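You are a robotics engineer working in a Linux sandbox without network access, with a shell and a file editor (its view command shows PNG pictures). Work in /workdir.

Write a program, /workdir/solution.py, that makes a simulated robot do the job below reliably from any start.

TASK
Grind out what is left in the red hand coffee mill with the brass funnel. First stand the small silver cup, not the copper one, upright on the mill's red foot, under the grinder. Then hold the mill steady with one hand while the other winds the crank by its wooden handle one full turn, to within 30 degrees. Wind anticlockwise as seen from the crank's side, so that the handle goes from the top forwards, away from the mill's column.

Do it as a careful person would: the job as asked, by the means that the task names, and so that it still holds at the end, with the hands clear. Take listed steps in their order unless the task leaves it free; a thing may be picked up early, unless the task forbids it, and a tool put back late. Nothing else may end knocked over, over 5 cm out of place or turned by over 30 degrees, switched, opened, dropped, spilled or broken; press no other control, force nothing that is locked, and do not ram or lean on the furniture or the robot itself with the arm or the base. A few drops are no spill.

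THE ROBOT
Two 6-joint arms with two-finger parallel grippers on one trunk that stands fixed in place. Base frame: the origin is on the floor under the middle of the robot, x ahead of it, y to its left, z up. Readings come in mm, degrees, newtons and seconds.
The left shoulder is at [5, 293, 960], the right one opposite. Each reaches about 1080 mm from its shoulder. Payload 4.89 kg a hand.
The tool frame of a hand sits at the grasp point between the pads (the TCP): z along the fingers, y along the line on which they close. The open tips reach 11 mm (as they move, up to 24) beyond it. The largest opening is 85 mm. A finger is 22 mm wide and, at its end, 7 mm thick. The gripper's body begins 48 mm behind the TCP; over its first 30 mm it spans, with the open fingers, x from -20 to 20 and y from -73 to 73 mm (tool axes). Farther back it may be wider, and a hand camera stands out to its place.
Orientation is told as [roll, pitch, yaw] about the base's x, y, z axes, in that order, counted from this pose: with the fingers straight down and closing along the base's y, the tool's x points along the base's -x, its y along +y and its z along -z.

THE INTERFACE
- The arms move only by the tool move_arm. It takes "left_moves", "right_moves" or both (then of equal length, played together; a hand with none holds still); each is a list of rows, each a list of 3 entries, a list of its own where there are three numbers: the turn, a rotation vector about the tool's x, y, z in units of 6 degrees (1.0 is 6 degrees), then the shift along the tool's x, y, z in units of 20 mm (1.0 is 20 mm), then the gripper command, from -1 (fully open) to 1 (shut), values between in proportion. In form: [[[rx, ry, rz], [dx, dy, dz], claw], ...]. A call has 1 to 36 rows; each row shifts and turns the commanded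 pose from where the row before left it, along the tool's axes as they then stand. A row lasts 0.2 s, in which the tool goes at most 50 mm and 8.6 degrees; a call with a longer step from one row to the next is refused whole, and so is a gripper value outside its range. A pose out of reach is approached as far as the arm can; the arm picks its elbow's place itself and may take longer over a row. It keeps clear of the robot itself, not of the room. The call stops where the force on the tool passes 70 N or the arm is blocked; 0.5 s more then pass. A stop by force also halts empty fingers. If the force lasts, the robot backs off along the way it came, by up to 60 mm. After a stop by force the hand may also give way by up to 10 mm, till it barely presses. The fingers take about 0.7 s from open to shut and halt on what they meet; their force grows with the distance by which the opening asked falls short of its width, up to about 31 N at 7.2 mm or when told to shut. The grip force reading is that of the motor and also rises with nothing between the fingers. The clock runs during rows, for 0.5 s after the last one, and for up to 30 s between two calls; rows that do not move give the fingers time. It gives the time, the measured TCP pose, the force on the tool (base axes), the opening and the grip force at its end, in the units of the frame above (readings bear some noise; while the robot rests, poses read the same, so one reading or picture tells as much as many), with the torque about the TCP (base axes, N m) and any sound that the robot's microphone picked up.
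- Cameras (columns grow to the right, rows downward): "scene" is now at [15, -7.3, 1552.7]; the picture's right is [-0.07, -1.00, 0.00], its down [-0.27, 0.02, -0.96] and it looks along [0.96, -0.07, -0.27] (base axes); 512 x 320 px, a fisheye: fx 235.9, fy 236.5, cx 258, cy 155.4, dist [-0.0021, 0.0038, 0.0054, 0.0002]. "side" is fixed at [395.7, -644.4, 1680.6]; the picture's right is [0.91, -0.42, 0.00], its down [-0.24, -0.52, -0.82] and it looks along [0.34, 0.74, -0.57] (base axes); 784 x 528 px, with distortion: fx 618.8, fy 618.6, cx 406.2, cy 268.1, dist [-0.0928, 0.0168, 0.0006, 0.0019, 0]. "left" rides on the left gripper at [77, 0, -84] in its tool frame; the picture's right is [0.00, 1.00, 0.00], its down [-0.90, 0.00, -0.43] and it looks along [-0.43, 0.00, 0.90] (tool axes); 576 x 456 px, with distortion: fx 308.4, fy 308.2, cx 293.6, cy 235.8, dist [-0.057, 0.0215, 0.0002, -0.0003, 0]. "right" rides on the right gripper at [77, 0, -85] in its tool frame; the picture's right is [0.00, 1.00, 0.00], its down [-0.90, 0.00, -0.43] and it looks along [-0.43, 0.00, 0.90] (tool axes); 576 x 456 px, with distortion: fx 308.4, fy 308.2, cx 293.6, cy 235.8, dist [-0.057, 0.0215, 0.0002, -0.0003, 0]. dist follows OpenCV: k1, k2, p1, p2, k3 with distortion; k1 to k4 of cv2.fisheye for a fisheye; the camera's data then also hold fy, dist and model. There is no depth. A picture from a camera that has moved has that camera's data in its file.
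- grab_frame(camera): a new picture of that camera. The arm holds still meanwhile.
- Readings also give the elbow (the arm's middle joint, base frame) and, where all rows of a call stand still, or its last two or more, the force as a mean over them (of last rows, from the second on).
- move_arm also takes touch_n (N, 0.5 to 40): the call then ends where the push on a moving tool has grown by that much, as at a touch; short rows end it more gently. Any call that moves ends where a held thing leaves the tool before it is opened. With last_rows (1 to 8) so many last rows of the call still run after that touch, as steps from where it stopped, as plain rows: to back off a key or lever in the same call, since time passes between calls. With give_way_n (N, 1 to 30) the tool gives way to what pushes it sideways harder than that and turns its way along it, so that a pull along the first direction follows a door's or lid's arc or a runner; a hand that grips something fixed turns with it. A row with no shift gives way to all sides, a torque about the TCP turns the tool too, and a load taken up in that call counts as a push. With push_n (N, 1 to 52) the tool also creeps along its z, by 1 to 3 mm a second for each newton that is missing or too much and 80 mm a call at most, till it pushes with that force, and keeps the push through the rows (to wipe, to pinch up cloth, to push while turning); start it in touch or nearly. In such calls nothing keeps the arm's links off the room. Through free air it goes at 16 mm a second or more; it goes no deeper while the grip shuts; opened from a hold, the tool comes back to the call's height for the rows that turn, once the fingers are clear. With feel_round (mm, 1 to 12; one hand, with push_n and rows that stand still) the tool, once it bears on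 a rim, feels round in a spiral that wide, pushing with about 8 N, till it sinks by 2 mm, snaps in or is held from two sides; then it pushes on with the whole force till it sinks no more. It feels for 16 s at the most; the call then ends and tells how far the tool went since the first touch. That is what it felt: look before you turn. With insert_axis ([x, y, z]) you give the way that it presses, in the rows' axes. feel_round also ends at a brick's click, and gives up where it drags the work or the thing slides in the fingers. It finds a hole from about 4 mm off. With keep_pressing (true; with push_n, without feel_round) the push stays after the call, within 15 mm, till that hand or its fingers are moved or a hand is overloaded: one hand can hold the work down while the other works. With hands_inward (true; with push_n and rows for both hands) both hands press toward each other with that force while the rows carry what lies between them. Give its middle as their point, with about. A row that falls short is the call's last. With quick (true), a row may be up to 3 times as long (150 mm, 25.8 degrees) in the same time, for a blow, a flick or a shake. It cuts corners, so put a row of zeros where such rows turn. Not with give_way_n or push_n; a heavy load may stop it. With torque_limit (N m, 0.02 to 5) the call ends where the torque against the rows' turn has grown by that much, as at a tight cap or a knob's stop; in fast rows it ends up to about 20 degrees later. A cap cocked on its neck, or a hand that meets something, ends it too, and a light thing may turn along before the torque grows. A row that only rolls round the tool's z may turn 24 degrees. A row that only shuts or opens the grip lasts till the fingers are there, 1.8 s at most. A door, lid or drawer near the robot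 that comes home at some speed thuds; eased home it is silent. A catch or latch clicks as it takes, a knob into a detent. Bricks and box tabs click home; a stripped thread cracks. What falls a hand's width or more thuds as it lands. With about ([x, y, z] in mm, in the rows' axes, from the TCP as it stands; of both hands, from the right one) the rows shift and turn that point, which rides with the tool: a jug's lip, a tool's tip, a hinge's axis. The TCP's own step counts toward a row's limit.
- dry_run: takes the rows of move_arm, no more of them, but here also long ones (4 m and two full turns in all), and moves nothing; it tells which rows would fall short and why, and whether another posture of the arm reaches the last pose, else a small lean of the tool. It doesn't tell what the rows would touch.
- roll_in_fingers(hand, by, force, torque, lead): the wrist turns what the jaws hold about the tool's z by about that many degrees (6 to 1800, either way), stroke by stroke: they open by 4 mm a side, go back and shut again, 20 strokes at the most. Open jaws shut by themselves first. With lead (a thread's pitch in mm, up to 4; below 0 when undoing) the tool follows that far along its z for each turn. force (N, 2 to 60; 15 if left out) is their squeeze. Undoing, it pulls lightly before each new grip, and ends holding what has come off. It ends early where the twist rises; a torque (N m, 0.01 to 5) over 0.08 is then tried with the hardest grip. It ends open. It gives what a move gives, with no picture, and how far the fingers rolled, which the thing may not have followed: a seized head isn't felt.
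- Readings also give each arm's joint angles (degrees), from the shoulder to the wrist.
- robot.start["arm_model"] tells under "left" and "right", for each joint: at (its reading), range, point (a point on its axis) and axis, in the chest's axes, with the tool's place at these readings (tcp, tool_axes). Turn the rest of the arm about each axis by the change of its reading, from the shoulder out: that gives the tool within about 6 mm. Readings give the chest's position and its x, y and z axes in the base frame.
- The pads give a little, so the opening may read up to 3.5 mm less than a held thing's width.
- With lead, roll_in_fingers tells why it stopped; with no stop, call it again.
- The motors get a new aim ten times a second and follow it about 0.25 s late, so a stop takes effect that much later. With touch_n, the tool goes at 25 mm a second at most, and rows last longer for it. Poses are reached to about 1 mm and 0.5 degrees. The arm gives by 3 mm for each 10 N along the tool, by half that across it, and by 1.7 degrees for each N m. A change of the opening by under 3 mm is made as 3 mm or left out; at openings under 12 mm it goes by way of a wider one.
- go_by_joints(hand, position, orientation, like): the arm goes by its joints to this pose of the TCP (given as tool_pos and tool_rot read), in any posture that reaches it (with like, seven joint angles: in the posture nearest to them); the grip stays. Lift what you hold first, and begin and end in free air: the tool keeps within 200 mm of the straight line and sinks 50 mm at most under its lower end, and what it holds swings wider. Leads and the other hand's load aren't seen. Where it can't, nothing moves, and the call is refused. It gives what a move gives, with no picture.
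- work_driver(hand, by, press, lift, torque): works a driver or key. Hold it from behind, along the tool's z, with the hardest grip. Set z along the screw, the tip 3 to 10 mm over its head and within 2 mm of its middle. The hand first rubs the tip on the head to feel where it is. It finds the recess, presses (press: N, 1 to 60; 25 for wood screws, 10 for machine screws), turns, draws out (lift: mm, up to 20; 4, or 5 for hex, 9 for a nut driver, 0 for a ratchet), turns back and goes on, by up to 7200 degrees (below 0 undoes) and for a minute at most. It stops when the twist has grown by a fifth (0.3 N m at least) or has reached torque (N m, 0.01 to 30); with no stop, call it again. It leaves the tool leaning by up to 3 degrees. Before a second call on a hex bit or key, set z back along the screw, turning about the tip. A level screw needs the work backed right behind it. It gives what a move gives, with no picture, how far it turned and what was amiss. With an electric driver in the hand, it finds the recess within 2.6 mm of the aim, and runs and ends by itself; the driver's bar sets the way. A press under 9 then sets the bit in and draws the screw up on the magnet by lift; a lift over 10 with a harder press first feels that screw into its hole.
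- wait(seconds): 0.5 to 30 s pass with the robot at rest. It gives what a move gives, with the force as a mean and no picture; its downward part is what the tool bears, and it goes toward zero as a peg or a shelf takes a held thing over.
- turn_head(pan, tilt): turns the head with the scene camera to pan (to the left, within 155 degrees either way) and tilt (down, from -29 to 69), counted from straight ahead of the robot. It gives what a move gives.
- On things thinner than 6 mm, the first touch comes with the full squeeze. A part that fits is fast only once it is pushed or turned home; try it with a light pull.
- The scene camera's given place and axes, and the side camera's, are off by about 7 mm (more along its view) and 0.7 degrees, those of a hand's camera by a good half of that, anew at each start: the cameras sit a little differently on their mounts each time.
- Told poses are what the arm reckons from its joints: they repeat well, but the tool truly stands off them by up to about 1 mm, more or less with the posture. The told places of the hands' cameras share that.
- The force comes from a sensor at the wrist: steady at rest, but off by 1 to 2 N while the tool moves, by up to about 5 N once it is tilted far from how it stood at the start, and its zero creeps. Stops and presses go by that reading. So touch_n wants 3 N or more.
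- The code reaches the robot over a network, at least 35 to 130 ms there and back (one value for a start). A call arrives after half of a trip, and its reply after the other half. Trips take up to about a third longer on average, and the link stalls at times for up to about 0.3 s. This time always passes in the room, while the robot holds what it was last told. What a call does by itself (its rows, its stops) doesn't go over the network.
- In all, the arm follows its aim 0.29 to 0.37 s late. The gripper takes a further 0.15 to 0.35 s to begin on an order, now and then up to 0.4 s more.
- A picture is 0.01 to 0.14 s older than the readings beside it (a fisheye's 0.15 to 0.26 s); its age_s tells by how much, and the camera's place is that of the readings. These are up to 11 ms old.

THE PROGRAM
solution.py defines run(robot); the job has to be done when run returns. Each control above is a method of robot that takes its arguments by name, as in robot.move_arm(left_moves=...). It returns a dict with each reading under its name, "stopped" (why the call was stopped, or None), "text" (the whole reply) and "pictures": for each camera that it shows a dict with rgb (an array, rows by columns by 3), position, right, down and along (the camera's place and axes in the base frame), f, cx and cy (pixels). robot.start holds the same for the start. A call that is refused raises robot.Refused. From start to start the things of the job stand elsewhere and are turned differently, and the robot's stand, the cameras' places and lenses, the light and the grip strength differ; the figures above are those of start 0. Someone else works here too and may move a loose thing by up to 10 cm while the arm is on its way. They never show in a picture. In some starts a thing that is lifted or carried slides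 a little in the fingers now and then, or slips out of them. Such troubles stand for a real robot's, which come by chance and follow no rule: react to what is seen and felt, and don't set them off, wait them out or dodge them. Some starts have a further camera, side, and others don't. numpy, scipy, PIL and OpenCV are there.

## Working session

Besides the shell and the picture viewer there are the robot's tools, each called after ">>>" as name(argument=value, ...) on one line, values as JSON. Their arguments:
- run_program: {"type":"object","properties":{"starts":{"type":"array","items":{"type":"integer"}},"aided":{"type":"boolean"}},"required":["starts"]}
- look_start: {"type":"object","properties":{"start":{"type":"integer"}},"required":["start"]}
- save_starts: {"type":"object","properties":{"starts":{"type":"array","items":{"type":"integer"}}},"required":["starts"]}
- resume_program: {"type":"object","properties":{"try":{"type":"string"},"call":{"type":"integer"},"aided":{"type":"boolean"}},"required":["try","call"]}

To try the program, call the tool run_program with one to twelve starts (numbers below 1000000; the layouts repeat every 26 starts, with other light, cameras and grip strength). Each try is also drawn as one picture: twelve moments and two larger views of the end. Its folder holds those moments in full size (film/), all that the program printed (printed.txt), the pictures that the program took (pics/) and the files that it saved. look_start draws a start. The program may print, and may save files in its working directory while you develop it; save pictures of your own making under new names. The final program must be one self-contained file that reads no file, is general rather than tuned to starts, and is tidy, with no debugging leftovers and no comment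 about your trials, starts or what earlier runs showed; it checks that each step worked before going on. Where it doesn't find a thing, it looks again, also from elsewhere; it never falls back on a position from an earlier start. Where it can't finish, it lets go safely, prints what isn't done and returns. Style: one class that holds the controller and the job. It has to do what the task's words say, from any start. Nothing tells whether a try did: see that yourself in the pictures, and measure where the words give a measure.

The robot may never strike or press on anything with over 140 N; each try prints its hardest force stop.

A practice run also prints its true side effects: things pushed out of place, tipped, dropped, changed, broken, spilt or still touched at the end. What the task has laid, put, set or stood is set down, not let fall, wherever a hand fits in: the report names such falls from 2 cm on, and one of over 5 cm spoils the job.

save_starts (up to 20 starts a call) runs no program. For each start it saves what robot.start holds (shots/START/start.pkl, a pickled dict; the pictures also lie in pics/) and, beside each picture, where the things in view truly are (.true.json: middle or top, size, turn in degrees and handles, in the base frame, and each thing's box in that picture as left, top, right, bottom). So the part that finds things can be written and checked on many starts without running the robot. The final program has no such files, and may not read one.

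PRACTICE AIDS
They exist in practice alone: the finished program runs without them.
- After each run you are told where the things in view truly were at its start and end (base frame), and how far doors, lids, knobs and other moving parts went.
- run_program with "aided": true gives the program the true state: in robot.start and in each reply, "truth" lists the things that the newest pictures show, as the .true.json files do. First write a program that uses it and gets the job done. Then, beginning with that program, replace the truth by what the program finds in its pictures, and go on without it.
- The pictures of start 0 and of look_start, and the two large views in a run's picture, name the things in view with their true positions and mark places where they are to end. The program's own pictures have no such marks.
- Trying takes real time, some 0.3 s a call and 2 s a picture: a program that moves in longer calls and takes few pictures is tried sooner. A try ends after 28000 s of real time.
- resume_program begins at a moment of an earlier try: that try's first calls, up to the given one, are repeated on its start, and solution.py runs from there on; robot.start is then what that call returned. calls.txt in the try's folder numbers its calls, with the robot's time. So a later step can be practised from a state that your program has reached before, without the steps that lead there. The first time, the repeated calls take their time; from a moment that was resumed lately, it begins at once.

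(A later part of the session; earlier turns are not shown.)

```bash
cd /workdir && cat src/6_act.py dev/d2.py dev/lib.py; sed -n 1,36p src/1_sight.py; cat dev/sum.sh dev/lg.sh dev/ed.py dev/t20.py dev/t22.py dev/t9.py
```

```text
    # ---- The cup

    def cup_on_foot(self):
        return self.cup[2] > WORKTOP + FOOT_TOP / 2

    def cup_in_place(self):
        return self.cup is not None and self.cup_on_foot() and length(self.cup - self.spot()) < self.leeway

    def fetch_cup(self, hand, pitch, pick, put, stand):
        """Pick the cup up, carry it low over the worktop and stand it on the foot, as far in as the hand can go."""
        self.park(OTHER[hand])
        self.grip(hand, OPEN)
        way, axes = self.cup_way(self.cup, pick, pitch)
        self.travel(hand, inverse(hand, way[0], axes))
        self.look_for_cup(hand)
        states = self.carry_route(hand, pitch, pick, put, stand)
        if states is None:
            raise Trouble("there is no free way for the cup")
        way, axes = self.cup_way(self.cup, pick, pitch)
        self.reach(hand, way[1:], axes, 5)
        if not 70 < self.grip(hand, 66.0) < 83:
            raise Trouble("the cup is not between the fingers")
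        try:
            if not self.move(hand, zip(*self.cup_grip(self.carried(states), states[:, 2], pitch)), touch_n=4.5):
                raise Trouble("the cup slipped or caught on its way")
        finally:
            self.set_down(hand, pitch)
        self.cup = stand
        self.look_for_cup(hand)

    def set_down(self, hand, pitch):
        """Lower the cup, if it is held, until it stands; then draw the open hand back."""
        place, axes = self.pose(hand)
        if self.width(hand) > 70:
            self.move(hand, [(place * [1, 1, 0] + (WORKTOP + 30) * UP, axes)], step=2, touch_n=4)
        way, _ = self.cup_way(place, bearing(axes[:, 2]), pitch)
        self.way_out[hand] = OPEN, np.diff(way[::-1], axis=0)
        self.release(hand)

    def push_cup(self, hand, way, axes):
        """Slide the cup along the foot with two fingertips until it is under the spout."""
        self.park(OTHER[hand])
        self.grip(hand, PUSH_OPENING)
        self.travel(hand, inverse(hand, way[0], axes))
        self.reach(hand, way[1:], axes, 7)
        self.cup = self.spot()
        self.release(hand)
        self.grip(hand, OPEN)
        for pitch in (45.0, 36.0, 55.0):
            way, look = self.cup_way(self.cup - 46 * heading(bearing(axes[:, 2])), bearing(axes[:, 2]), pitch)
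            if self.slack(hand, inverse(hand, way[0], look)) > 0:
                self.travel(hand, inverse(hand, way[0], look))
                return self.look_for_cup(hand)
        raise Trouble("the cup has to be looked at from farther off")

    def place_cup(self):
        """Bring the cup under the spout; each go at it on the foot makes do with a little less exactness."""
        for _ in range(6):
            if self.cup_in_place():
                self.leeway = MOST_LEEWAY
                return
            push = None
            if self.cup_on_foot():
                push, self.leeway = self.plan_push(), min(self.leeway + 4, MOST_LEEWAY)
            carry = None if push else self.plan_cup()
            if push:
                self.push_cup(*push)
            elif carry:
                self.fetch_cup(*carry)
            elif not self.cup_on_foot():
                break
        raise Trouble("no hand can bring the cup under the grinder")

    # ---- The mill

    def approach(self, hand, place, axes, opening):
        """Bring open fingers round a part of the mill, at the end straight along the tool."""
        self.grip(hand, opening)
        self.travel(hand, inverse(hand, place - DRAW_BACK * axes[:, 2], axes))
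        self.look_for_mill(hand)
        self.reach(hand, [place], axes, 8)

    def clamp(self, hand, width):
        """Shut the fingers on a part of the mill and let the hand settle where it neither pushes nor pulls."""
        self.grip(hand, 0.0)
        for _ in range(3):
            if length(self.pose(hand)[0] - self.aim[hand][0]) > 1:
                self.move(hand, [self.pose(hand)], loaded=True)
        self.check_hold(hand, width)

    def check_hold(self, hand, width):
        if abs(self.width(hand) - width) > 4.5:
            raise Trouble(f"the {hand} hand has no hold on the mill")

    def drag_mill(self, plan):
        """Slide the mill over the worktop, so slowly that it does not judder and shake its crank or the cup along."""
        if plan is None:
            raise Trouble("the mill cannot be slid to where it is needed")
        _, hand, (place, axes, opening, width, _), mills = plan
        self.park(OTHER[hand])
        self.approach(hand, *self.from_mill(place, axes), opening)
        self.clamp(hand, width)
        self.home = self.mill if self.home is None else self.home
        for part in np.split(mills, len(mills) // 2):
            moved = self.move(hand, zip(*self.from_mill(place, axes, part)), step=1.6, swing=0.6, loaded=True)
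            self.mill = part[-1]
            self.cup = self.spot()
            self.way_out[hand] = opening, [-DRAW_BACK * self.pose(hand)[1][:, 2]]
            self.note('      want', self.mill)
            if not moved or length(self.force(hand)[:2]) > 40:
                raise Trouble("the mill caught on something")
            self.check_hold(hand, width)
        goal, axes = self.aim[hand]
        self.move(hand, [(goal + (goal - self.pose(hand)[0]) * [1, 1, 0], axes)], step=1.6)
        self.release(hand)

    def stroke(self, hand, states, held):
        """Turn the crank through some states with its handle gripped, giving way wherever the crank does not go."""
        self.clamp(hand, HANDLE_WIDTH)
        shift = np.zeros(3)
        for start, end in zip(states, states[1:]):
            poses = [self.from_mill(*handle_grip(*state)) for state in between(start, end, 4)[1:]]
            moved = self.move(hand, [(place + shift, axes) for place, axes in poses], loaded=True)
            place, axes = self.pose(hand)
            self.way_out[hand] = REGRIP, [-DRAW_BACK * axes[:, 2]]
            _, y, z = self.in_mill(place + 6 * axes[:, 2])
            self.crank += wrap(np.degrees(np.arctan2(-y, z - AXLE)) - self.crank)
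            if not moved:
                raise Trouble("the crank stuck or its handle slipped")
            self.check_hold(hand, HANDLE_WIDTH)
            self.check_hold(OTHER[hand], held)
            forwards = turn("z", self.mill[2]) @ turn("x", self.crank) @ [0, -1, 0]
            strain = place - self.aim[hand][0]
            shift += 0.5 * (strain - (strain @ forwards) * forwards)

    def grind(self, plan):
        """Hold the mill with one hand and wind what is left of the turn with the other."""
        self.note(plan)
        _, holder, (place, axes, opening, width, _), steps = plan
        winder = OTHER[holder]
        self.park(winder)
        self.approach(holder, *self.from_mill(place, axes), opening)
        self.clamp(holder, width)
        for kind, group in itertools.groupby(steps, key=lambda step: step[0]):
            states = [state for _, state in group]
            if kind == 0:
                self.stroke(winder, states, width)
            elif kind == 1:
                poses = [self.from_mill(*handle_grip(*state)) for state in states]
                if self.way_out[winder] is None:
                    self.approach(winder, *poses[0], REGRIP)
                self.grip(winder, REGRIP)
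                moved = len(poses) == 1 or self.move(winder, poses[1:], touch_n=12)
                self.way_out[winder] = REGRIP, [-DRAW_BACK * self.pose(winder)[1][:, 2]]
                if not moved:
                    raise Trouble("the open hand met something at the handle")
            else:
                self.release(winder)
        self.release(holder)

    # ---- The job

    def wound(self):
        return abs(self.crank - 360) < 15

    def at_home(self):
        return self.home is None or length((self.mill - self.home)[:2]) < 20 and abs(wrap(self.mill[2] - self.home[2])) < 12

    def left_to_do(self):
        steps = {"the silver cup does not stand under the grinder": self.cup_in_place(),
                 "the crank has not been wound one full turn": self.wound(),
                 "the mill is not back in its place": self.at_home()}
        return [text for text, done in steps.items() if not done]

    def next_steps(self, giving_up):
        """Do as much of the job as can be done on the strength of one survey."""
        if not giving_up:
            self.place_cup()
        if not (giving_up or self.wound()):
            plan = self.plan_grinding(self.mill)
            if plan is None:
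                self.drag_mill(self.plan_workplace((55, 75, 100, 135, 185), 12) or self.plan_workplace((27, 35, 45), 4))
            else:
                self.grind(plan)
        elif not self.at_home():
            self.drag_mill(self.plan_drag(self.home))

    def work(self):
        """Survey and do what is left, round after round, until a survey shows the job done."""
        for count in range(ROUNDS + ROUNDS_TO_TIDY):
            try:
                self.take_stock()
                if not self.left_to_do() or count >= ROUNDS and self.at_home():
                    break
                self.next_steps(count >= ROUNDS)
            except (Trouble, self.robot.Refused) as trouble:
                print("Trouble:", trouble)
                self.note('TROUBLE', trouble)
                self.mishaps += [(hand, self.pose(hand)[1][:, 2]) for hand in HANDS if self.way_out[hand]]
                for hand in HANDS:
                    self.release(hand)
        for text in self.left_to_do():
            print("Not done:", text)

import pickle, time, traceback
def tell(plan):
    if plan is None: return 'NONE'
    c,h,hold,steps=plan; z=hold[1][:,2]
    t=f"{c:.0f} {h} hold {hold[0].round()} az{bearing(z):.0f} p{np.degrees(np.arcsin(-z[2])):.0f} w{hold[3]} |"
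    for k,g in itertools.groupby(steps,key=lambda s:s[0]):
        g=list(g)
        if k==0: t+=f" {g[0][1][0]:.0f}-{g[-1][1][0]:.0f}(psi{wrap(g[0][1][1]-g[0][1][0]):.0f} b{g[0][1][2]:.0f})"
        if k==2: t+=' *'
    return t
class Dev(MillJob):
    log = None
    def __init__(self, robot):
        np.set_printoptions(suppress=True, linewidth=200, precision=1)
        super().__init__(robot); self.log = open('log.txt', 'w'); self.kept = []; self.maps = []
    def note(self, *a):
        print('%.1f' % self.now['time'], *[tell(x) if isinstance(x, tuple) and len(x) == 4 and isinstance(x[1], str) and isinstance(x[3], list) else x for x in a], file=self.log, flush=True)
    def state(self, what, hand):
        n = self.now
        self.note('   ', what, hand, self.pose(hand)[0], 'F', self.force(hand), 'T', n[hand + '_torque'], 'w', n[hand + '_width'], n[hand + '_grasp_force'], '| F', self.force(OTHER[hand]), 'w', n[OTHER[hand] + '_width'], (n['stopped'] or '')[:90], self.truth())
    def truth(self):
        T = {t['name']: t for t in self.now.get('truth') or []}; out = ''
        if 'grounds cup' in T: t = T['grounds cup']; out += f" CUP {t['centre']} {t['yaw']} {t['tilt']}"
        if 'coffee mill' in T: t = T['coffee mill']; out += f" MILL {t['centre']} {t['yaw']} {t['tilt']}"
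        if 'coffee mill crank' in T: out += f" CR {T['coffee mill crank']['now']}"
        return out
    def move(self, hand, poses, *a, **k):
        poses = list(poses); r = super().move(hand, poses, *a, **k)
        if k.get('step') != 45 or not r: self.state('move err %s' % (self.pose(hand)[0] - poses[-1][0]), hand)
        return r
    def grip(self, hand, opening):
        r = super().grip(hand, opening); self.state('grip %.0f' % opening, hand); return r
    def look(self, camera):
        v = super().look(camera); self.note('look', len(self.kept), camera)
        self.kept.append(dict(v, seen=(v['seen'] * 255).astype(np.uint8), mill=self.mill, cup=self.cup, crank=self.crank)); return v
    def map_clutter(self, *a):
        super().map_clutter(*a); self.maps.append((self.corner, self.counter_axes, self.clutter.astype(np.float16), self.mill, self.cup)); self.note('stock', self.mill, self.cup, self.crank, self.corner, bearing(self.counter_axes[:, 0]))
    def save(self):
        pickle.dump(dict(views=self.kept, **{k: getattr(self, k) for k in ('corner', 'counter_axes', 'clutter', 'mill', 'cup', 'mounts', 'stone', 'crank', 'maps')}), open('state.pkl', 'wb'))
for _n in 'take_stock fetch_cup push_cup grind approach release stroke park plan_cup drag_mill'.split():
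    def _w(f):
        def g(self, *a, **k):
            (f.__name__ in ('park', 'release')) or self.note('>', f.__name__, *[x for x in a if isinstance(x, str)]); r = f(self, *a, **k)
            if f.__name__.startswith('plan'): self.note(r)
            return r
        return g
    if hasattr(MillJob, _n): setattr(Dev, _n, _w(getattr(MillJob, _n)))
def run(robot):
    job = Dev(robot)
    try: job.work()
    except Exception: job.note(traceback.format_exc()); print(traceback.format_exc()[-300:])
    job.note('end'); job.save()
import sys,time,pickle,glob; sys.path.insert(0,'/workdir/dev'); sys.path.insert(0,'/workdir')
from vis import load, truth
from mont import mont
open('/tmp/all.py','w').write(_src:=''.join(open(_f).read() for _f in sorted(glob.glob('/workdir/src/*.py'))))
exec(compile(_src,'/tmp/all.py','exec'))
np.set_printoptions(suppress=True,linewidth=200)
def survey(s):
    d=pickle.load(open(f'/workdir/data/s{s}.pkl','rb'))
    for v in d['views']: v['seen']=v['seen'].astype(np.float32)/255
    return d
def plane_of(d,step=2.,deep=(0,640)):
    D,A=np.meshgrid(np.arange(*deep,step),np.arange(-650,850,step),indexing='ij')
    return d['corner']+np.stack([D,A,0*D],-1)@d['axes'].T
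def g8(x,lo=0,hi=1): return (np.dstack([ramp(np.asarray(x,float),lo,hi)]*3)*255).astype(np.uint8)
def calibrated(s):
    d=survey(s); e=pickle.load(open('/workdir/data/mounts.pkl','rb'))[s]
    d['views']=[remounted(v,e[v['camera']]) for v in d['views']]; return d
def stones(d):
    return {c:np.median(np.vstack([sample(hues(v),project(v,plane_of(d,20,(30,400)))) [sample(v['seen'],project(v,plane_of(d,20,(30,400))))>.9] for v in d['views'] if v['camera']==c]),0) for c in {v['camera'] for v in d['views']}}
class FakeRobot:
    class Refused(Exception): pass
    def __init__(s):
        s.start={}
        for h in HANDS:
            a=forward(h,PARKED); s.start[h+'_tool_pos']=a['place']; s.start[h+'_tool_rot']=Rotation.from_matrix(a['axes']@TOOL_DOWN).as_euler('xyz',degrees=True); s.start[h+'_width']=85.
def offline(s):
    d=calibrated(s); J=MillJob(FakeRobot()); J.corner=d['corner']; J.counter_axes=d['axes']; J.stone=stones(d)
    T,C=truth(s); J.mill=T; J.cup=np.array([*C,915.]); return J,d
def map_picture(J):
    occ=J.clutter<0; H=np.where(occ.any(-1),occ.shape[-1]-occ[...,::-1].argmax(-1),0)*CELL
    im=cv2.applyColorMap((H/450*255).astype(np.uint8),cv2.COLORMAP_JET)[...,::-1].copy(); im[H==0]=200; im[(H>0)&~occ[...,0]]//=2
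    im=cv2.resize(im,None,fx=3,fy=3,interpolation=cv2.INTER_NEAREST)
    px=lambda P: np.round(((J.on_counter(P)-MAP_FROM)[:,1::-1]/CELL+.5)*3).astype(np.int32)
    for so in mill_solids(J.mill,0)+[CUP+J.cup]: cv2.polylines(im,[cv2.convexHull(px(so))],True,(0,0,0))
    return im[::-1,::-1]
def mapped(s,_c={}):
    if not _c: _c.update(pickle.load(open('/workdir/data/maps.pkl','rb')))
    J=MillJob(FakeRobot()); J.corner,J.counter_axes,J.clutter,J.mill,J.cup=_c[s]; return J
def tell(plan):
    if plan is None: return 'NONE'
    c,h,hold,steps=plan; z=hold[1][:,2]
    t=f"{c:.0f} {h} hold {hold[0].round()} az{bearing(z):.0f} p{np.degrees(np.arcsin(-z[2])):.0f} w{hold[3]} |"
    for k,g in itertools.groupby(steps,key=lambda s:s[0]):
        g=list(g)
        if k==0: t+=f" {g[0][1][0]:.0f}-{g[-1][1][0]:.0f}(ψ{wrap(g[0][1][1]-g[0][1][0]):.0f} β{g[0][1][2]:.0f})"
        if k==2: t+=' *'
    return t
def tried(run):
    d=pickle.load(open(glob.glob(f'/workdir/runs/{run}/state.pkl')[0],'rb'))
    for v in d['views']: v['seen']=v['seen'].astype(np.float32)/255
    J=MillJob(FakeRobot())
    for k in d:
        if k!='views': setattr(J,k,d[k])
    return J,[remounted(v,J.mounts[v['camera']]) for v in d['views']]
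def overlay(v,solids,zoom=1,around=None,size=150):
    im=cv2.resize(v['rgb'],None,fx=zoom,fy=zoom,interpolation=cv2.INTER_CUBIC)
    for so in solids: cv2.polylines(im,[cv2.convexHull(np.round(((project(v,so)+.5)*zoom-.5)*16).clip(-2e5,2e5).astype(np.int32))],True,(0,255,0),1,cv2.LINE_AA,4)
    if around is not None:
        c=(project(v,around)*zoom).astype(int); im=np.pad(im,((size*2,)*2,(size*2,)*2,(0,0)))[c[1]+size:c[1]+3*size,c[0]+size:c[0]+3*size]
    return im
MillJob.note=lambda self,*a: print(*[round(float(x),2) if isinstance(x,(float,np.floating)) else x for x in a],end=' | ')
def surveys(V):
    """the surveys in a try's views"""
    out=[]
    for i,v in enumerate(V):
        if v['camera']=='scene' and len(V)>i+7 and all(w['camera']!='scene' for w in V[i+1:i+7]):
            cams=[w['camera'] for w in V[i+1:i+11]]; n=len(cams)
            for k in range(1,len(cams)):
                if cams[k]=='scene' or (cams[k]=='left' and cams[k-1]=='right'): n=k; break
            out.append(V[i:i+1+n])
    return out
def sheet(ims,cols,path='/workdir/v/a.png'):
    h,w=max(i.shape[0] for i in ims),max(i.shape[1] for i in ims)
    ims=[np.pad(i,((0,h-i.shape[0]),(0,w-i.shape[1]),(0,0))) for i in ims]; ims+=[ims[0]*0]*(-len(ims)%cols)
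    cv2.imwrite(path,np.vstack([np.hstack(ims[i:i+cols]) for i in range(0,len(ims),cols)])[...,::-1].astype(np.uint8))


def hues(view, sigma=0.8):
    """How red against green and how green against blue each pixel is, whatever its brightness."""
    logs = np.log(blur(view["rgb"], sigma) + 5)
    return logs[..., :2] - logs[..., 1:]


def paints(view):
    """How much each pixel looks like the mill's red and like its brass."""
    warm, yellow = np.moveaxis(hues(view), -1, 0)
    return ramp(warm - 1.2 * np.maximum(yellow, 0), 0.12, 0.32), ramp(yellow - 1.2 * np.maximum(warm, 0), 0.2, 0.4)


def level_grid(xs, ys):
    return np.stack([*np.meshgrid(xs, ys, indexing="ij"), np.full((len(xs), len(ys)), WORKTOP)], -1)


def spot_mill(view):
    """Where a picture shows a brass funnel over a red drum over a red foot, or None."""
    red, brass = paints(view)
    spots = level_grid(np.arange(-200, 1400, 10.0), np.arange(-1400, 1400, 10.0))

    def cover(paint, radius, height):
        offsets = upright([(ring(radius, 8), height)])
        return sample(paint, project(view, spots[:, :, None] + offsets)).mean(-1)

    score = (cover(brass, 30, 255) * cover(red, 15, AXLE - 10) * cover(red, 58, FOOT_TOP)
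             * (1 - cover(red, 150, FOOT_TOP)))
    score = blur(score, 1.0)
    best = np.unravel_index(score.argmax(), score.shape)
    return spots[best] if score[best] > 0.12 else None


def spot_edge(view, mill):
    """The worktop's front edge near the mill: the bearing into the worktop, and the edge's distance along it."""
for d in runs/$1*; do echo "== $d"; grep -v '^[0-9.]*  \|look\|> ' $d/log.txt | sed -E 's/np.float(32|64)//g; s/array//g; s/ +/ /g' | cut -c1-${2:-170}; done
sed -E 's/np.float(32|64)//g; s/array//g; s/ +/ /g; s/\| F \[[^]]*\] w [0-9.]*//' runs/$1/log.txt | grep -v ' look ' | cut -c1-${2:-210}
def edit(p,pairs):
    p='/workdir/src/'+p if '/' not in p else p
    s=open(p).read()
    for a,b in pairs:
        if isinstance(a,tuple):
            i=s.index(a[0]); j=s.index(a[1],i) if a[1] else len(s); s=s[:i]+b+s[j:]
        else:
            assert s.count(a)==1,(p,a,s.count(a)); s=s.replace(a,b)
    open(p,'w').write(s)
exec(open('/workdir/dev/lib.py').read())
def show_drag(J,d):
    if d is None: print('NO DRAG'); return
    c,hand,grip,legs=d; z=grip[1][:,2]
    print('\n  ->',round(c),hand,grip[0],f"az{bearing(z):.0f} p{np.degrees(np.arcsin(-z[2])):.0f}",[ (*J.on_counter(m)[:2].round().astype(int).tolist(),round(wrap(m[2]-bearing(J.counter_axes[:,0])))) for m in [J.mill,*legs[7::8]]])
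for s in map(int,sys.argv[1:]):
  J=mapped(s); J.cup=J.spot(); t=time.time(); print('==',s)
  try:
    d=J.plan_workplace((55, 75, 100, 135, 185), 12) or J.plan_workplace((27, 35, 45), 4); show_drag(J,d); print('%.0fs'%(time.time()-t))
    if d is None: continue
    home=J.mill; J.mill=d[3][-1]; J.cup=J.spot(); print(tell(J.plan_grinding(J.mill))); show_drag(J,J.plan_drag(home))
  except Trouble as e: print(e,'%.0fs'%(time.time()-t))
exec(open('/workdir/dev/lib.py').read())
J,V=tried('023_start9'); J.cup=J.spot()
p=J.corner+J.counter_axes@[28,320,0]; goal=np.array([p[0],p[1],J.mill[2]-4]); ends=np.array([J.mill,goal])
print('mill slack',J.mill_slack(ends), J.corner@heading(-45), [ (v['camera'],J.on_counter(v['position']).round()) for v in surveys(V)[1]])
for g in drag_grips():
    place,axes,opening,_,pivot=g; way=np.array([place-DRAW_BACK*axes[:,2],place])
    print(place,round(bearing(axes[:,2])),axes[2].round(2),[round(float(J.line_slack('right',*J.from_mill(way,axes,e),opening,mill=e,other=(PARKED,OPEN),cup=False))) for e in ends], J.drag_slack('right',g,24,ends).round())
ims=[]
for z in (30,60,90,120,150,180):
    X,Y=np.meshgrid(np.arange(-150,250,1.),np.arange(-100,300,1.),indexing='ij'); P=placed(np.stack([X,Y,0*X+z],-1),J.mill)
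    im=g8(J.room_distance(P)>0); im[mill_distance(J.in_mill(P),0.)<0]=(200,0,0)
    g=drag_grips()[9]; c,r=arm_balls('right',inverse('right',*J.from_mill(*g[:2])),54); c=J.in_mill(c); im=im.copy()
    for cc,rr in zip(c,r):
        if abs(cc[2]-z)<rr: cv2.circle(im,(int(cc[1]+100),int(cc[0]+150)),int(np.sqrt(rr**2-(cc[2]-z)**2)),(0,150,255))
    ims.append(im)
sheet(ims+[cv2.resize(v['rgb'],(400,316)) for v in surveys(V)[1][-6:]],4)
exec(open('dev/lib.py').read())
import os
MillJob.note=lambda *a:0
out={}
for s in range(26):
  runs=sorted(r for r in glob.glob('runs/0*_start*') if int(r.split('start')[1])%26==s and int(r[5:8])>=17 and glob.glob(r+'/state.pkl') and r[5:8]!='020')
  if runs:
    J,V=tried(runs[-1][5:]); V=surveys(V)[0]; _,_,_,J.mill,C=J.maps[0]; J.crank=0.
  else:
    J,d=offline(s); V=d['views']; C=J.cup
  J.find_counter(V[0]); J.settle_edge(V[1:]); B=bare_worktop(V[1:],J.counter_plane(2.0),J.stone)
  try: J.cup=J.find_cup(V,np.any(B,0))
  except Trouble: J.cup=C; print('NOT FOUND',end='')
  print(s,round(J.corner@heading(round(bearing(J.counter_axes[:,0])/45)*45)),round(length(J.cup-C)),end=' | ',flush=True); J.map_clutter(V[1:],B); out[s]=(J.corner,J.counter_axes,J.clutter,J.mill,J.cup)
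pickle.dump(out,open('data/maps.pkl','wb'))
```

```bash
cd /workdir && ls runs/023_start9 runs/023_start9/film | head -40; ls shots/9 shots/9/pics; sh dev/sum.sh 023_start4 200; sh dev/sum.sh 023_start5 200;  sh dev/sum.sh 023_start9 200
```

```text
runs/023_start9:
calls.txt
film
film.png
log.txt
pics
printed.txt
solution.py
state.pkl

runs/023_start9/film:
00_0s.png
01_17s.png
02_37s.png
03_77s.png
04_100s.png
05_126s.png
06_171s.png
07_205s.png
08_274s.png
09_347s.png
10_430s.png
11_515s.png
shots/9:
pics
start.pkl

shots/9/pics:
000_left.json
000_left.png
000_left.true.json
000_right.json
000_right.png
000_right.true.json
000_scene.json
000_scene.png
000_scene.true.json
000_side.json
000_side.png
000_side.true.json
== runs/023_start4
49.2 seen [ 768.8 -763.8 125.8] 0.8333333333333334 0.0
49.2 on foot 0.0029347173 on worktop 0.5309822
49.2 stock [ 768.8 -763.8 125.8] [ 716.5 -539.3 915. ] 0.0 [ 568.9 -561.4 915. ] -44.72676045526484
49.2 ('right', 45.0, (-80.0), (-80.0), ([ 759. , -708.6, 929. ]))
62.6 cup 0.48982647 0.48982647 [ 0.7 -1.1 61. ]
86.0 cup 0.3935039 0.3935039 [-1.7 0.2 61. ]
101.1 cup 0.2531691 0.2531691 [-2.2 5.2 61. ]
101.1 [107. 169.] -12.0 78 81 92
126.5 mill [-3.3 4.1 0.7] 0.84
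264.2 seen [ 766.7 -516.1 113.2] 0.7525 -2.0
264.2 on foot 0.09364565 on worktop 0.22600545
264.2 stock [ 766.7 -516.1 113.2] [ 766.9 -520.4 929. ] 0.0 [ 568.9 -561.4 915. ] -44.72676045526484
264.2 79 right hold [ 0. 83. 110.] az-90 p15 w60 | * 0-120(psi-120 b15) 120-240(psi-180 b30) 240-300(psi135 b15) 300-360(psi135 b0) *
278.4 mill [ 4. -4.8 -3.3] 0.46
293.4 mill [ 3.1 -1.1 0.5] 0.4
412.3 seen [ 766.9 -516.1 112.7] 0.7506038647342995 359.28467091963654
412.3 on foot 0.09303256 on worktop 0.24435036
412.3 stock [ 766.9 -516.1 112.7] [ 767.7 -520. 929. ] 359.28467091963654 [ 568.9 -561.4 915. ] -44.72676045526484
424.9 mill [-3. 3.8 1.4] 0.82
590.1 seen [ 753.6 -723.4 148.2] 0.8230719377835386 359.28467091963654
590.1 on foot 0.3561414 on worktop 0.20446448
590.1 stock [ 753.6 -723.4 148.2] [ 760.2 -718.8 929. ] 359.28467091963654 [ 568.9 -561.4 915. ] -44.72676045526484
604.3 mill [-3.3 2.6 0.3] 0.67
715.7 seen [ 768.5 -764. 126. ] 0.818297331639136 359.28467091963654
715.7 on foot 0.2836489 on worktop 0.19610155
715.7 stock [ 768.5 -764. 126. ] [ 776.1 -761.8 929. ] 359.28467091963654 [ 568.9 -561.4 915. ] -44.72676045526484
715.7 end
== runs/023_start5
59.3 seen [ 532.8 -892.3 71.5] 0.8308668076109936 -2.0
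59.3 on foot 0.024068383 on worktop 0.48664793
59.3 stock [ 532.8 -892.3 71.5] [ 775.8 -609.8 915. ] 0.0 [ 386.5 -744.5 915. ] -44.964225805041664
59.3 ('right', 36.0, (-70.0), (-120.0), ([ 560.8, -843.8, 929. ]))
73.8 cup 0.4458026 0.4458026 [ 3.1 0.2 61. ]
103.8 cup 0.3775948 0.3775948 [ 1.8 7.7 61. ]
118.8 cup 0.26871294 0.26871294 [ 1.9 5.5 61. ]
118.8 [ 84. 318.] 36.0 83 119 116
145.5 mill [-3.9 -5.9 -0.2] 0.67
301.3 seen [ 675.9 -582.2 105.5] 0.8031496062992126 -2.0
301.3 on foot 0.08650532 on worktop 0.23871604
301.3 stock [ 675.9 -582.2 105.5] [ 669.4 -585.1 929. ] 0.0 [ 386.5 -744.5 915. ] -44.964225805041664
301.3 [ 85. 342.] 0.0 83 38 24
334.8 mill [-0.7 -0.2 -0.6] 0.72
420.8 seen [ 690.9 -565.2 105.1] 0.7895833333333333 -4.0
420.8 on foot 0.09578462 on worktop 0.22423932
420.8 stock [ 690.9 -565.2 105.1] [ 685.6 -567.8 929. ] 0.0 [ 386.5 -744.5 915. ] -44.964225805041664
420.8 98 right hold [ 0. 83. 168.] az-90 p25 w60 | * 0-45(psi-105 b15) 45-75(psi-120 b30) 75-165(psi-150 b30) 165-255(psi165 b30) 255-300(psi135 b15) 300-360(psi135 b-15) *
433.7 mill [-0.7 -0.4 0.4] 0.85
451.8 mill [-0.2 1.7 -0.9] 0.85
580.2 seen [ 691.9 -566.5 104.7] 0.786215698787492 358.43528501509024
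580.2 on foot 0.08920048 on worktop 0.22852154
580.2 stock [ 691.9 -566.5 104.7] [ 686.3 -570.2 929. ] 360.43528501509024 [ 386.5 -744.5 915. ] -44.964225805041664
595.6 mill [ 1.4 -5.7 1.1] 0.66
756.1 seen [ 536.7 -881.1 73.4] 0.7939669891861126 356.43528501509024
756.1 on foot 0.20805229 on worktop 0.18732719
756.1 stock [ 536.7 -881.1 73.4] [ 543.4 -886.7 929. ] 360.43528501509024 [ 386.5 -744.5 915. ] -44.964225805041664
756.1 end
== runs/023_start9
48.8 seen [ 785.7 -878.2 136.3] 0.8207126948775055 -2.0
48.8 on foot 0.027662305 on worktop 0.52080774
48.8 stock [ 785.7 -878.2 136.3] [ 770. -607.5 915. ] 0.0 [ 584.8 -689.4 915. ] -44.97642215826327
48.8 ('right', 45.0, (-80.0), (-80.0), ([ 777.7, -832.9, 929. ]))
60.9 cup 0.43443596 0.43443596 [ 1.6 0.8 61. ]
86.6 cup 0.39949784 0.39949784 [ 1.5 1. 61. ]
100.2 cup 0.33364522 0.33364522 [-1.9 0.4 61. ]
100.2 [ 35. 395.] 0.0 88 157 None
100.2 [ 35. 370.] 0.0 92 155 None
100.2 [ 36. 395.] -4.0 90 157 None
100.2 [ 36. 345.] -4.0 95 152 None
100.2 [ 36. 370.] -4.0 93 155 None
100.2 [ 35. 420.] 0.0 88 160 None
100.2 [ 35. 345.] 0.0 95 152 None
100.2 [ 33. 420.] 4.0 88 160 None
100.2 [ 36. 320.] -4.0 99 150 None
100.2 [ 37. 370.] -8.0 96 154 None
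100.2 [ 37. 345.] -8.0 99 152 None
100.2 [ 33. 370.] 4.0 96 155 None
100.2 [ 33. 395.] 4.0 94 158 None
100.2 [ 36. 420.] -4.0 92 160 None
100.2 [ 37. 320.] -8.0 103 149 None
100.2 [ 37. 395.] -8.0 97 157 None
100.2 [ 32. 420.] 8.0 95 161 None
100.2 [ 35. 320.] 0.0 108 150 None
100.2 [ 29. 295.] -8.0 89 170 None
100.2 [ 29. 320.] -8.0 87 172 None
100.2 [ 28. 345.] -4.0 84 175 None
100.2 [ 28. 320.] -4.0 87 172 None
100.2 [ 27. 345.] 0.0 87 175 None
100.2 [ 27. 320.] 0.0 89 173 None
100.2 [ 36. 295.] -4.0 115 147 None
100.2 [ 28. 295.] -4.0 92 170 None
100.2 [ 31. 320.] -12.0 93 172 None
100.2 [ 31. 295.] -12.0 97 170 None
100.2 [ 29. 270.] -8.0 100 168 None
100.2 [ 31. 270.] -12.0 104 167 None
100.2 TROUBLE the mill cannot be slid to where it is needed
152.7 seen [ 785.9 -878.2 136.3] 0.8067083570210347 -2.0
152.7 on foot 0.4695546 on worktop 0.20365515
152.7 stock [ 785.9 -878.2 136.3] [ 780.8 -876.4 929. ] 0.0 [ 584.8 -689.4 915. ] -44.97642215826327
152.7 [ 35. 395.] 0.0 88 157 None
152.7 [ 35. 370.] 0.0 92 155 None
152.7 [ 36. 395.] -4.0 90 157 None
152.7 [ 36. 345.] -4.0 95 152 None
152.7 [ 36. 370.] -4.0 93 155 None
152.7 [ 35. 420.] 0.0 88 160 None
152.7 [ 35. 345.] 0.0 95 152 None
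152.7 [ 33. 420.] 4.0 88 160 None
152.7 [ 36. 320.] -4.0 99 150 None
152.7 [ 37. 370.] -8.0 96 154 None
152.7 [ 37. 345.] -8.0 99 152 None
152.7 [ 33. 370.] 4.0 96 155 None
152.7 [ 33. 395.] 4.0 94 158 None
152.7 [ 36. 420.] -4.0 92 160 None
152.7 [ 37. 320.] -8.0 103 149 None
152.7 [ 37. 395.] -8.0 97 157 None
152.7 [ 32. 420.] 8.0 95 161 None
152.7 [ 35. 320.] 0.0 108 150 None
152.7 [ 29. 295.] -8.0 89 170 None
152.7 [ 29. 320.] -8.0 87 172 None
152.7 [ 28. 345.] -4.0 84 175 None
152.7 [ 28. 320.] -4.0 87 172 None
152.7 [ 27. 345.] 0.0 87 175 None
152.7 [ 27. 320.] 0.0 89 173 None
152.7 [ 36. 295.] -4.0 115 147 None
152.7 [ 28. 295.] -4.0 92 170 None
152.7 [ 31. 320.] -12.0 93 172 None
152.7 [ 31. 295.] -12.0 97 170 None
152.7 [ 29. 270.] -8.0 100 168 None
152.7 [ 31. 270.] -12.0 104 167 None
152.7 TROUBLE the mill cannot be slid to where it is needed
204.6 seen [ 786. -878.3 136.3] 0.7996575342465754 -2.0
204.6 on foot 0.4423264 on worktop 0.2089198
204.6 stock [ 786. -878.3 136.3] [ 780.8 -876.3 929. ] 0.0 [ 584.8 -689.4 915. ] -44.97642215826327
204.6 [ 35. 395.] 0.0 88 157 None
204.6 [ 36. 345.] -4.0 95 152 None
204.6 [ 36. 395.] -4.0 90 157 None
204.6 [ 35. 370.] 0.0 92 155 None
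204.6 [ 36. 370.] -4.0 93 155 None
204.6 [ 35. 345.] 0.0 95 152 None
204.6 [ 35. 420.] 0.0 88 160 None
204.6 [ 33. 420.] 4.0 88 160 None
204.6 [ 36. 320.] -4.0 99 150 None
204.6 [ 37. 370.] -8.0 96 154 None
204.6 [ 33. 370.] 4.0 96 155 None
204.6 [ 37. 345.] -8.0 99 152 None
204.6 [ 33. 395.] 4.0 94 158 None
204.6 [ 36. 420.] -4.0 92 160 None
204.6 [ 37. 320.] -8.0 103 149 None
204.6 [ 37. 395.] -8.0 97 157 None
204.6 [ 32. 420.] 8.0 95 161 None
204.6 [ 35. 320.] 0.0 108 150 None
204.6 [ 29. 295.] -8.0 89 170 None
204.6 [ 29. 320.] -8.0 87 172 None
204.6 [ 28. 345.] -4.0 84 175 None
204.6 [ 28. 320.] -4.0 87 172 None
204.6 [ 29. 345.] -8.0 86 175 None
204.6 [ 27. 345.] 0.0 87 175 None
204.6 [ 27. 320.] 0.0 89 173 None
204.6 [ 36. 295.] -4.0 115 147 None
204.6 [ 28. 295.] -4.0 92 170 None
204.6 [ 31. 295.] -12.0 97 170 None
204.6 [ 29. 270.] -8.0 100 168 None
204.6 [ 31. 270.] -12.0 104 167 None
204.6 TROUBLE the mill cannot be slid to where it is needed
254.6 seen [ 786. -878.4 136.4] 0.7973819009675583 -2.0
254.6 on foot 0.45871162 on worktop 0.21135765
254.6 stock [ 786. -878.4 136.4] [ 780.8 -876.5 929. ] 0.0 [ 584.8 -689.4 915. ] -44.97642215826327
254.6 [ 35. 395.] 0.0 88 157 None
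254.6 [ 35. 370.] 0.0 92 155 None
254.6 [ 36. 395.] -4.0 90 157 None
254.6 [ 36. 345.] -4.0 95 152 None
254.6 [ 36. 370.] -4.0 93 155 None
254.6 [ 35. 420.] 0.0 88 160 None
254.6 [ 35. 345.] 0.0 95 152 None
254.6 [ 33. 420.] 4.0 88 160 None
254.6 [ 36. 320.] -4.0 100 150 None
254.6 [ 37. 345.] -8.0 98 152 None
254.6 [ 37. 370.] -8.0 96 154 None
254.6 [ 33. 395.] 4.0 94 158 None
254.6 [ 33. 370.] 4.0 96 155 None
254.6 [ 37. 320.] -8.0 103 149 None
254.6 [ 36. 420.] -4.0 92 160 None
254.6 [ 37. 395.] -8.0 97 157 None
254.6 [ 32. 420.] 8.0 95 161 None
254.6 [ 35. 320.] 0.0 109 150 None
254.6 [ 29. 295.] -8.0 89 170 None
254.6 [ 29. 320.] -8.0 87 172 None
254.6 [ 28. 345.] -4.0 84 175 None
254.6 [ 28. 320.] -4.0 87 172 None
254.6 [ 27. 345.] 0.0 87 175 None
254.6 [ 27. 320.] 0.0 89 173 None
254.6 [ 36. 295.] -4.0 115 147 None
254.6 [ 28. 295.] -4.0 92 170 None
254.6 [ 31. 320.] -12.0 93 172 None
254.6 [ 31. 295.] -12.0 97 170 None
254.6 [ 29. 270.] -8.0 101 168 None
254.6 [ 31. 270.] -12.0 104 167 None
254.6 TROUBLE the mill cannot be slid to where it is needed
308.1 seen [ 786. -878.2 136.2] 0.7979510529311327 -2.0
308.1 on foot 0.43884996 on worktop 0.208364
308.1 stock [ 786. -878.2 136.2] [ 780.8 -876.4 929. ] 0.0 [ 584.8 -689.4 915. ] -44.97642215826327
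308.1 [ 35. 395.] 0.0 88 157 None
308.1 [ 36. 345.] -4.0 95 152 None
308.1 [ 36. 395.] -4.0 90 157 None
308.1 [ 35. 370.] 0.0 92 155 None
308.1 [ 36. 370.] -4.0 93 155 None
308.1 [ 35. 345.] 0.0 95 152 None
308.1 [ 35. 420.] 0.0 88 160 None
308.1 [ 33. 420.] 4.0 88 160 None
308.1 [ 36. 320.] -4.0 99 150 None
308.1 [ 37. 370.] -8.0 96 154 None
308.1 [ 33. 370.] 4.0 96 155 None
308.1 [ 37. 345.] -8.0 99 152 None
308.1 [ 33. 395.] 4.0 94 158 None
308.1 [ 36. 420.] -4.0 92 160 None
308.1 [ 37. 320.] -8.0 103 149 None
308.1 [ 37. 395.] -8.0 98 157 None
308.1 [ 32. 420.] 8.0 95 161 None
308.1 [ 35. 320.] 0.0 108 150 None
308.1 [ 29. 295.] -8.0 89 170 None
308.1 [ 29. 320.] -8.0 87 172 None
308.1 [ 28. 345.] -4.0 84 175 None
308.1 [ 28. 320.] -4.0 87 172 None
308.1 [ 29. 345.] -8.0 86 175 None
308.1 [ 27. 345.] 0.0 87 175 None
308.1 [ 27. 320.] 0.0 89 173 None
308.1 [ 36. 295.] -4.0 115 147 None
308.1 [ 28. 295.] -4.0 92 170 None
308.1 [ 31. 295.] -12.0 97 170 None
308.1 [ 29. 270.] -8.0 100 168 None
308.1 [ 31. 270.] -12.0 104 167 None
308.1 TROUBLE the mill cannot be slid to where it is needed
360.0 seen [ 785.9 -878.3 136.3] 0.7931818181818182 -2.0
360.0 on foot 0.48096526 on worktop 0.21456833
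360.0 stock [ 785.9 -878.3 136.3] [ 780.9 -876.2 929. ] 0.0 [ 584.8 -689.4 915. ] -44.97642215826327
360.0 [ 35. 395.] 0.0 88 157 None
360.0 [ 35. 370.] 0.0 92 155 None
360.0 [ 36. 395.] -4.0 90 157 None
360.0 [ 36. 345.] -4.0 95 152 None
360.0 [ 36. 370.] -4.0 93 155 None
360.0 [ 35. 420.] 0.0 88 160 None
360.0 [ 35. 345.] 0.0 95 152 None
360.0 [ 33. 420.] 4.0 88 160 None
360.0 [ 36. 320.] -4.0 99 150 None
360.0 [ 37. 370.] -8.0 96 154 None
360.0 [ 37. 345.] -8.0 99 152 None
360.0 [ 33. 370.] 4.0 96 155 None
360.0 [ 33. 395.] 4.0 94 158 None
360.0 [ 36. 420.] -4.0 92 160 None
360.0 [ 37. 320.] -8.0 103 149 None
360.0 [ 37. 395.] -8.0 97 157 None
360.0 [ 32. 420.] 8.0 95 161 None
360.0 [ 35. 320.] 0.0 108 150 None
360.0 [ 29. 295.] -8.0 89 170 None
360.0 [ 29. 320.] -8.0 87 172 None
360.0 [ 28. 345.] -4.0 84 175 None
360.0 [ 28. 320.] -4.0 87 172 None
360.0 [ 27. 345.] 0.0 87 175 None
360.0 [ 27. 320.] 0.0 89 173 None
360.0 [ 36. 295.] -4.0 115 147 None
360.0 [ 28. 295.] -4.0 92 170 None
360.0 [ 31. 320.] -12.0 93 172 None
360.0 [ 31. 295.] -12.0 97 170 None
360.0 [ 29. 270.] -8.0 100 168 None
360.0 [ 31. 270.] -12.0 104 167 None
360.0 TROUBLE the mill cannot be slid to where it is needed
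413.0 seen [ 785.8 -878.2 136.4] 0.8107489994282447 -2.0
413.0 on foot 0.45834994 on worktop 0.21071394
413.0 stock [ 785.8 -878.2 136.4] [ 780.7 -876.5 929. ] 0.0 [ 584.8 -689.4 915. ] -44.97642215826327
413.0 [ 35. 395.] 0.0 88 157 None
413.0 [ 35. 370.] 0.0 91 155 None
413.0 [ 36. 395.] -4.0 90 157 None
413.0 [ 36. 370.] -4.0 93 155 None
413.0 [ 36. 345.] -4.0 95 152 None
413.0 [ 35. 420.] 0.0 88 160 None
413.0 [ 35. 345.] 0.0 95 152 None
413.0 [ 33. 420.] 4.0 88 160 None
413.0 [ 36. 320.] -4.0 100 150 None
413.0 [ 37. 345.] -8.0 98 152 None
413.0 [ 37. 370.] -8.0 96 154 None
413.0 [ 33. 395.] 4.0 94 158 None
413.0 [ 33. 370.] 4.0 96 155 None
413.0 [ 37. 320.] -8.0 102 149 None
413.0 [ 36. 420.] -4.0 92 160 None
413.0 [ 37. 395.] -8.0 97 157 None
413.0 [ 32. 420.] 8.0 95 160 None
413.0 [ 29. 295.] -8.0 89 170 None
413.0 [ 35. 320.] 0.0 109 150 None
413.0 [ 29. 320.] -8.0 87 172 None
413.0 [ 28. 345.] -4.0 84 175 None
413.0 [ 28. 320.] -4.0 87 172 None
413.0 [ 27. 345.] 0.0 87 175 None
413.0 [ 27. 320.] 0.0 89 173 None
413.0 [ 36. 295.] -4.0 115 147 None
413.0 [ 28. 295.] -4.0 92 170 None
413.0 [ 31. 320.] -12.0 93 172 None
413.0 [ 31. 295.] -12.0 97 170 None
413.0 [ 29. 270.] -8.0 101 168 None
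413.0 [ 31. 270.] -12.0 104 167 None
413.0 TROUBLE the mill cannot be slid to where it is needed
464.0 seen [ 785.7 -878.2 136.4] 0.8316326530612245 -2.0
464.0 on foot 0.432556 on worktop 0.20277657
464.0 stock [ 785.7 -878.2 136.4] [ 780.9 -876.3 929. ] 0.0 [ 584.8 -689.4 915. ] -44.97642215826327
464.0 [ 35. 395.] 0.0 88 157 None
464.0 [ 35. 370.] 0.0 92 155 None
464.0 [ 36. 395.] -4.0 90 157 None
464.0 [ 36. 345.] -4.0 95 152 None
464.0 [ 36. 370.] -4.0 93 155 None
464.0 [ 35. 420.] 0.0 88 160 None
464.0 [ 35. 345.] 0.0 95 152 None
464.0 [ 33. 420.] 4.0 88 160 None
464.0 [ 36. 320.] -4.0 100 150 None
464.0 [ 37. 345.] -8.0 98 152 None
464.0 [ 37. 370.] -8.0 96 154 None
464.0 [ 33. 395.] 4.0 94 158 None
464.0 [ 33. 370.] 4.0 96 155 None
464.0 [ 37. 320.] -8.0 103 149 None
464.0 [ 36. 420.] -4.0 92 160 None
464.0 [ 37. 395.] -8.0 97 157 None
464.0 [ 32. 420.] 8.0 95 160 None
464.0 [ 35. 320.] 0.0 108 150 None
464.0 [ 29. 295.] -8.0 89 170 None
464.0 [ 29. 320.] -8.0 87 172 None
464.0 [ 28. 345.] -4.0 84 175 None
464.0 [ 28. 320.] -4.0 87 172 None
464.0 [ 27. 345.] 0.0 87 175 None
464.0 [ 27. 320.] 0.0 89 173 None
464.0 [ 36. 295.] -4.0 115 147 None
464.0 [ 28. 295.] -4.0 92 170 None
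464.0 [ 31. 320.] -12.0 93 172 None
464.0 [ 31. 295.] -12.0 97 170 None
464.0 [ 29. 270.] -8.0 101 168 None
464.0 [ 31. 270.] -12.0 104 167 None
464.0 TROUBLE the mill cannot be slid to where it is needed
515.4 seen [ 785.9 -878.4 136.2] 0.7918321043675554 -2.0
515.4 on foot 0.44009745 on worktop 0.2108814
515.4 stock [ 785.9 -878.4 136.2] [ 780.9 -876.7 929. ] 0.0 [ 584.8 -689.4 915. ] -44.97642215826327
515.4 end
```

>>> look_start(start=9)

```text
time: 0.0
left_tool_pos: [386.1, -34.7, 1377.9]
left_tool_rot: [0.0, 0.0, 0.0]
left_contact_force: [0.0, 0.0, 0.0]
left_torque: [0.0, 0.0, 0.0]
left_width: 85.0
left_grasp_force: 0.0
left_joint angles: [40.5, 21.1, 0.0, 26.7, 47.8, 90.0, 40.4]
left_elbow: [172.0, 315.2, 1357.0]
right_tool_pos: [259.3, -397.3, 1423.6]
right_tool_rot: [0.0, 0.0, 0.0]
right_contact_force: [0.0, 0.0, 0.0]
right_torque: [0.0, 0.0, 0.0]
right_width: 85.0
right_grasp_force: 0.0
right_joint angles: [-35.3, -24.7, 0.0, 60.0, 35.4, 90.0, -35.3]
right_elbow: [-81.1, -312.0, 1346.0]
chest position: [0.0, 0.1, 960.1]
chest axes: [[1.0, 0.0, 0.0], [0.0, 1.0, 0.0], [0.0, 0.0, 1.0]]
head pan, tilt: [-61.5, 35.6]
pictures: runs/024_start9/pics/000_scene.png, runs/024_start9/pics/000_right.png, runs/024_start9/pics/000_left.png, runs/024_start9/pics/000_side.png
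```

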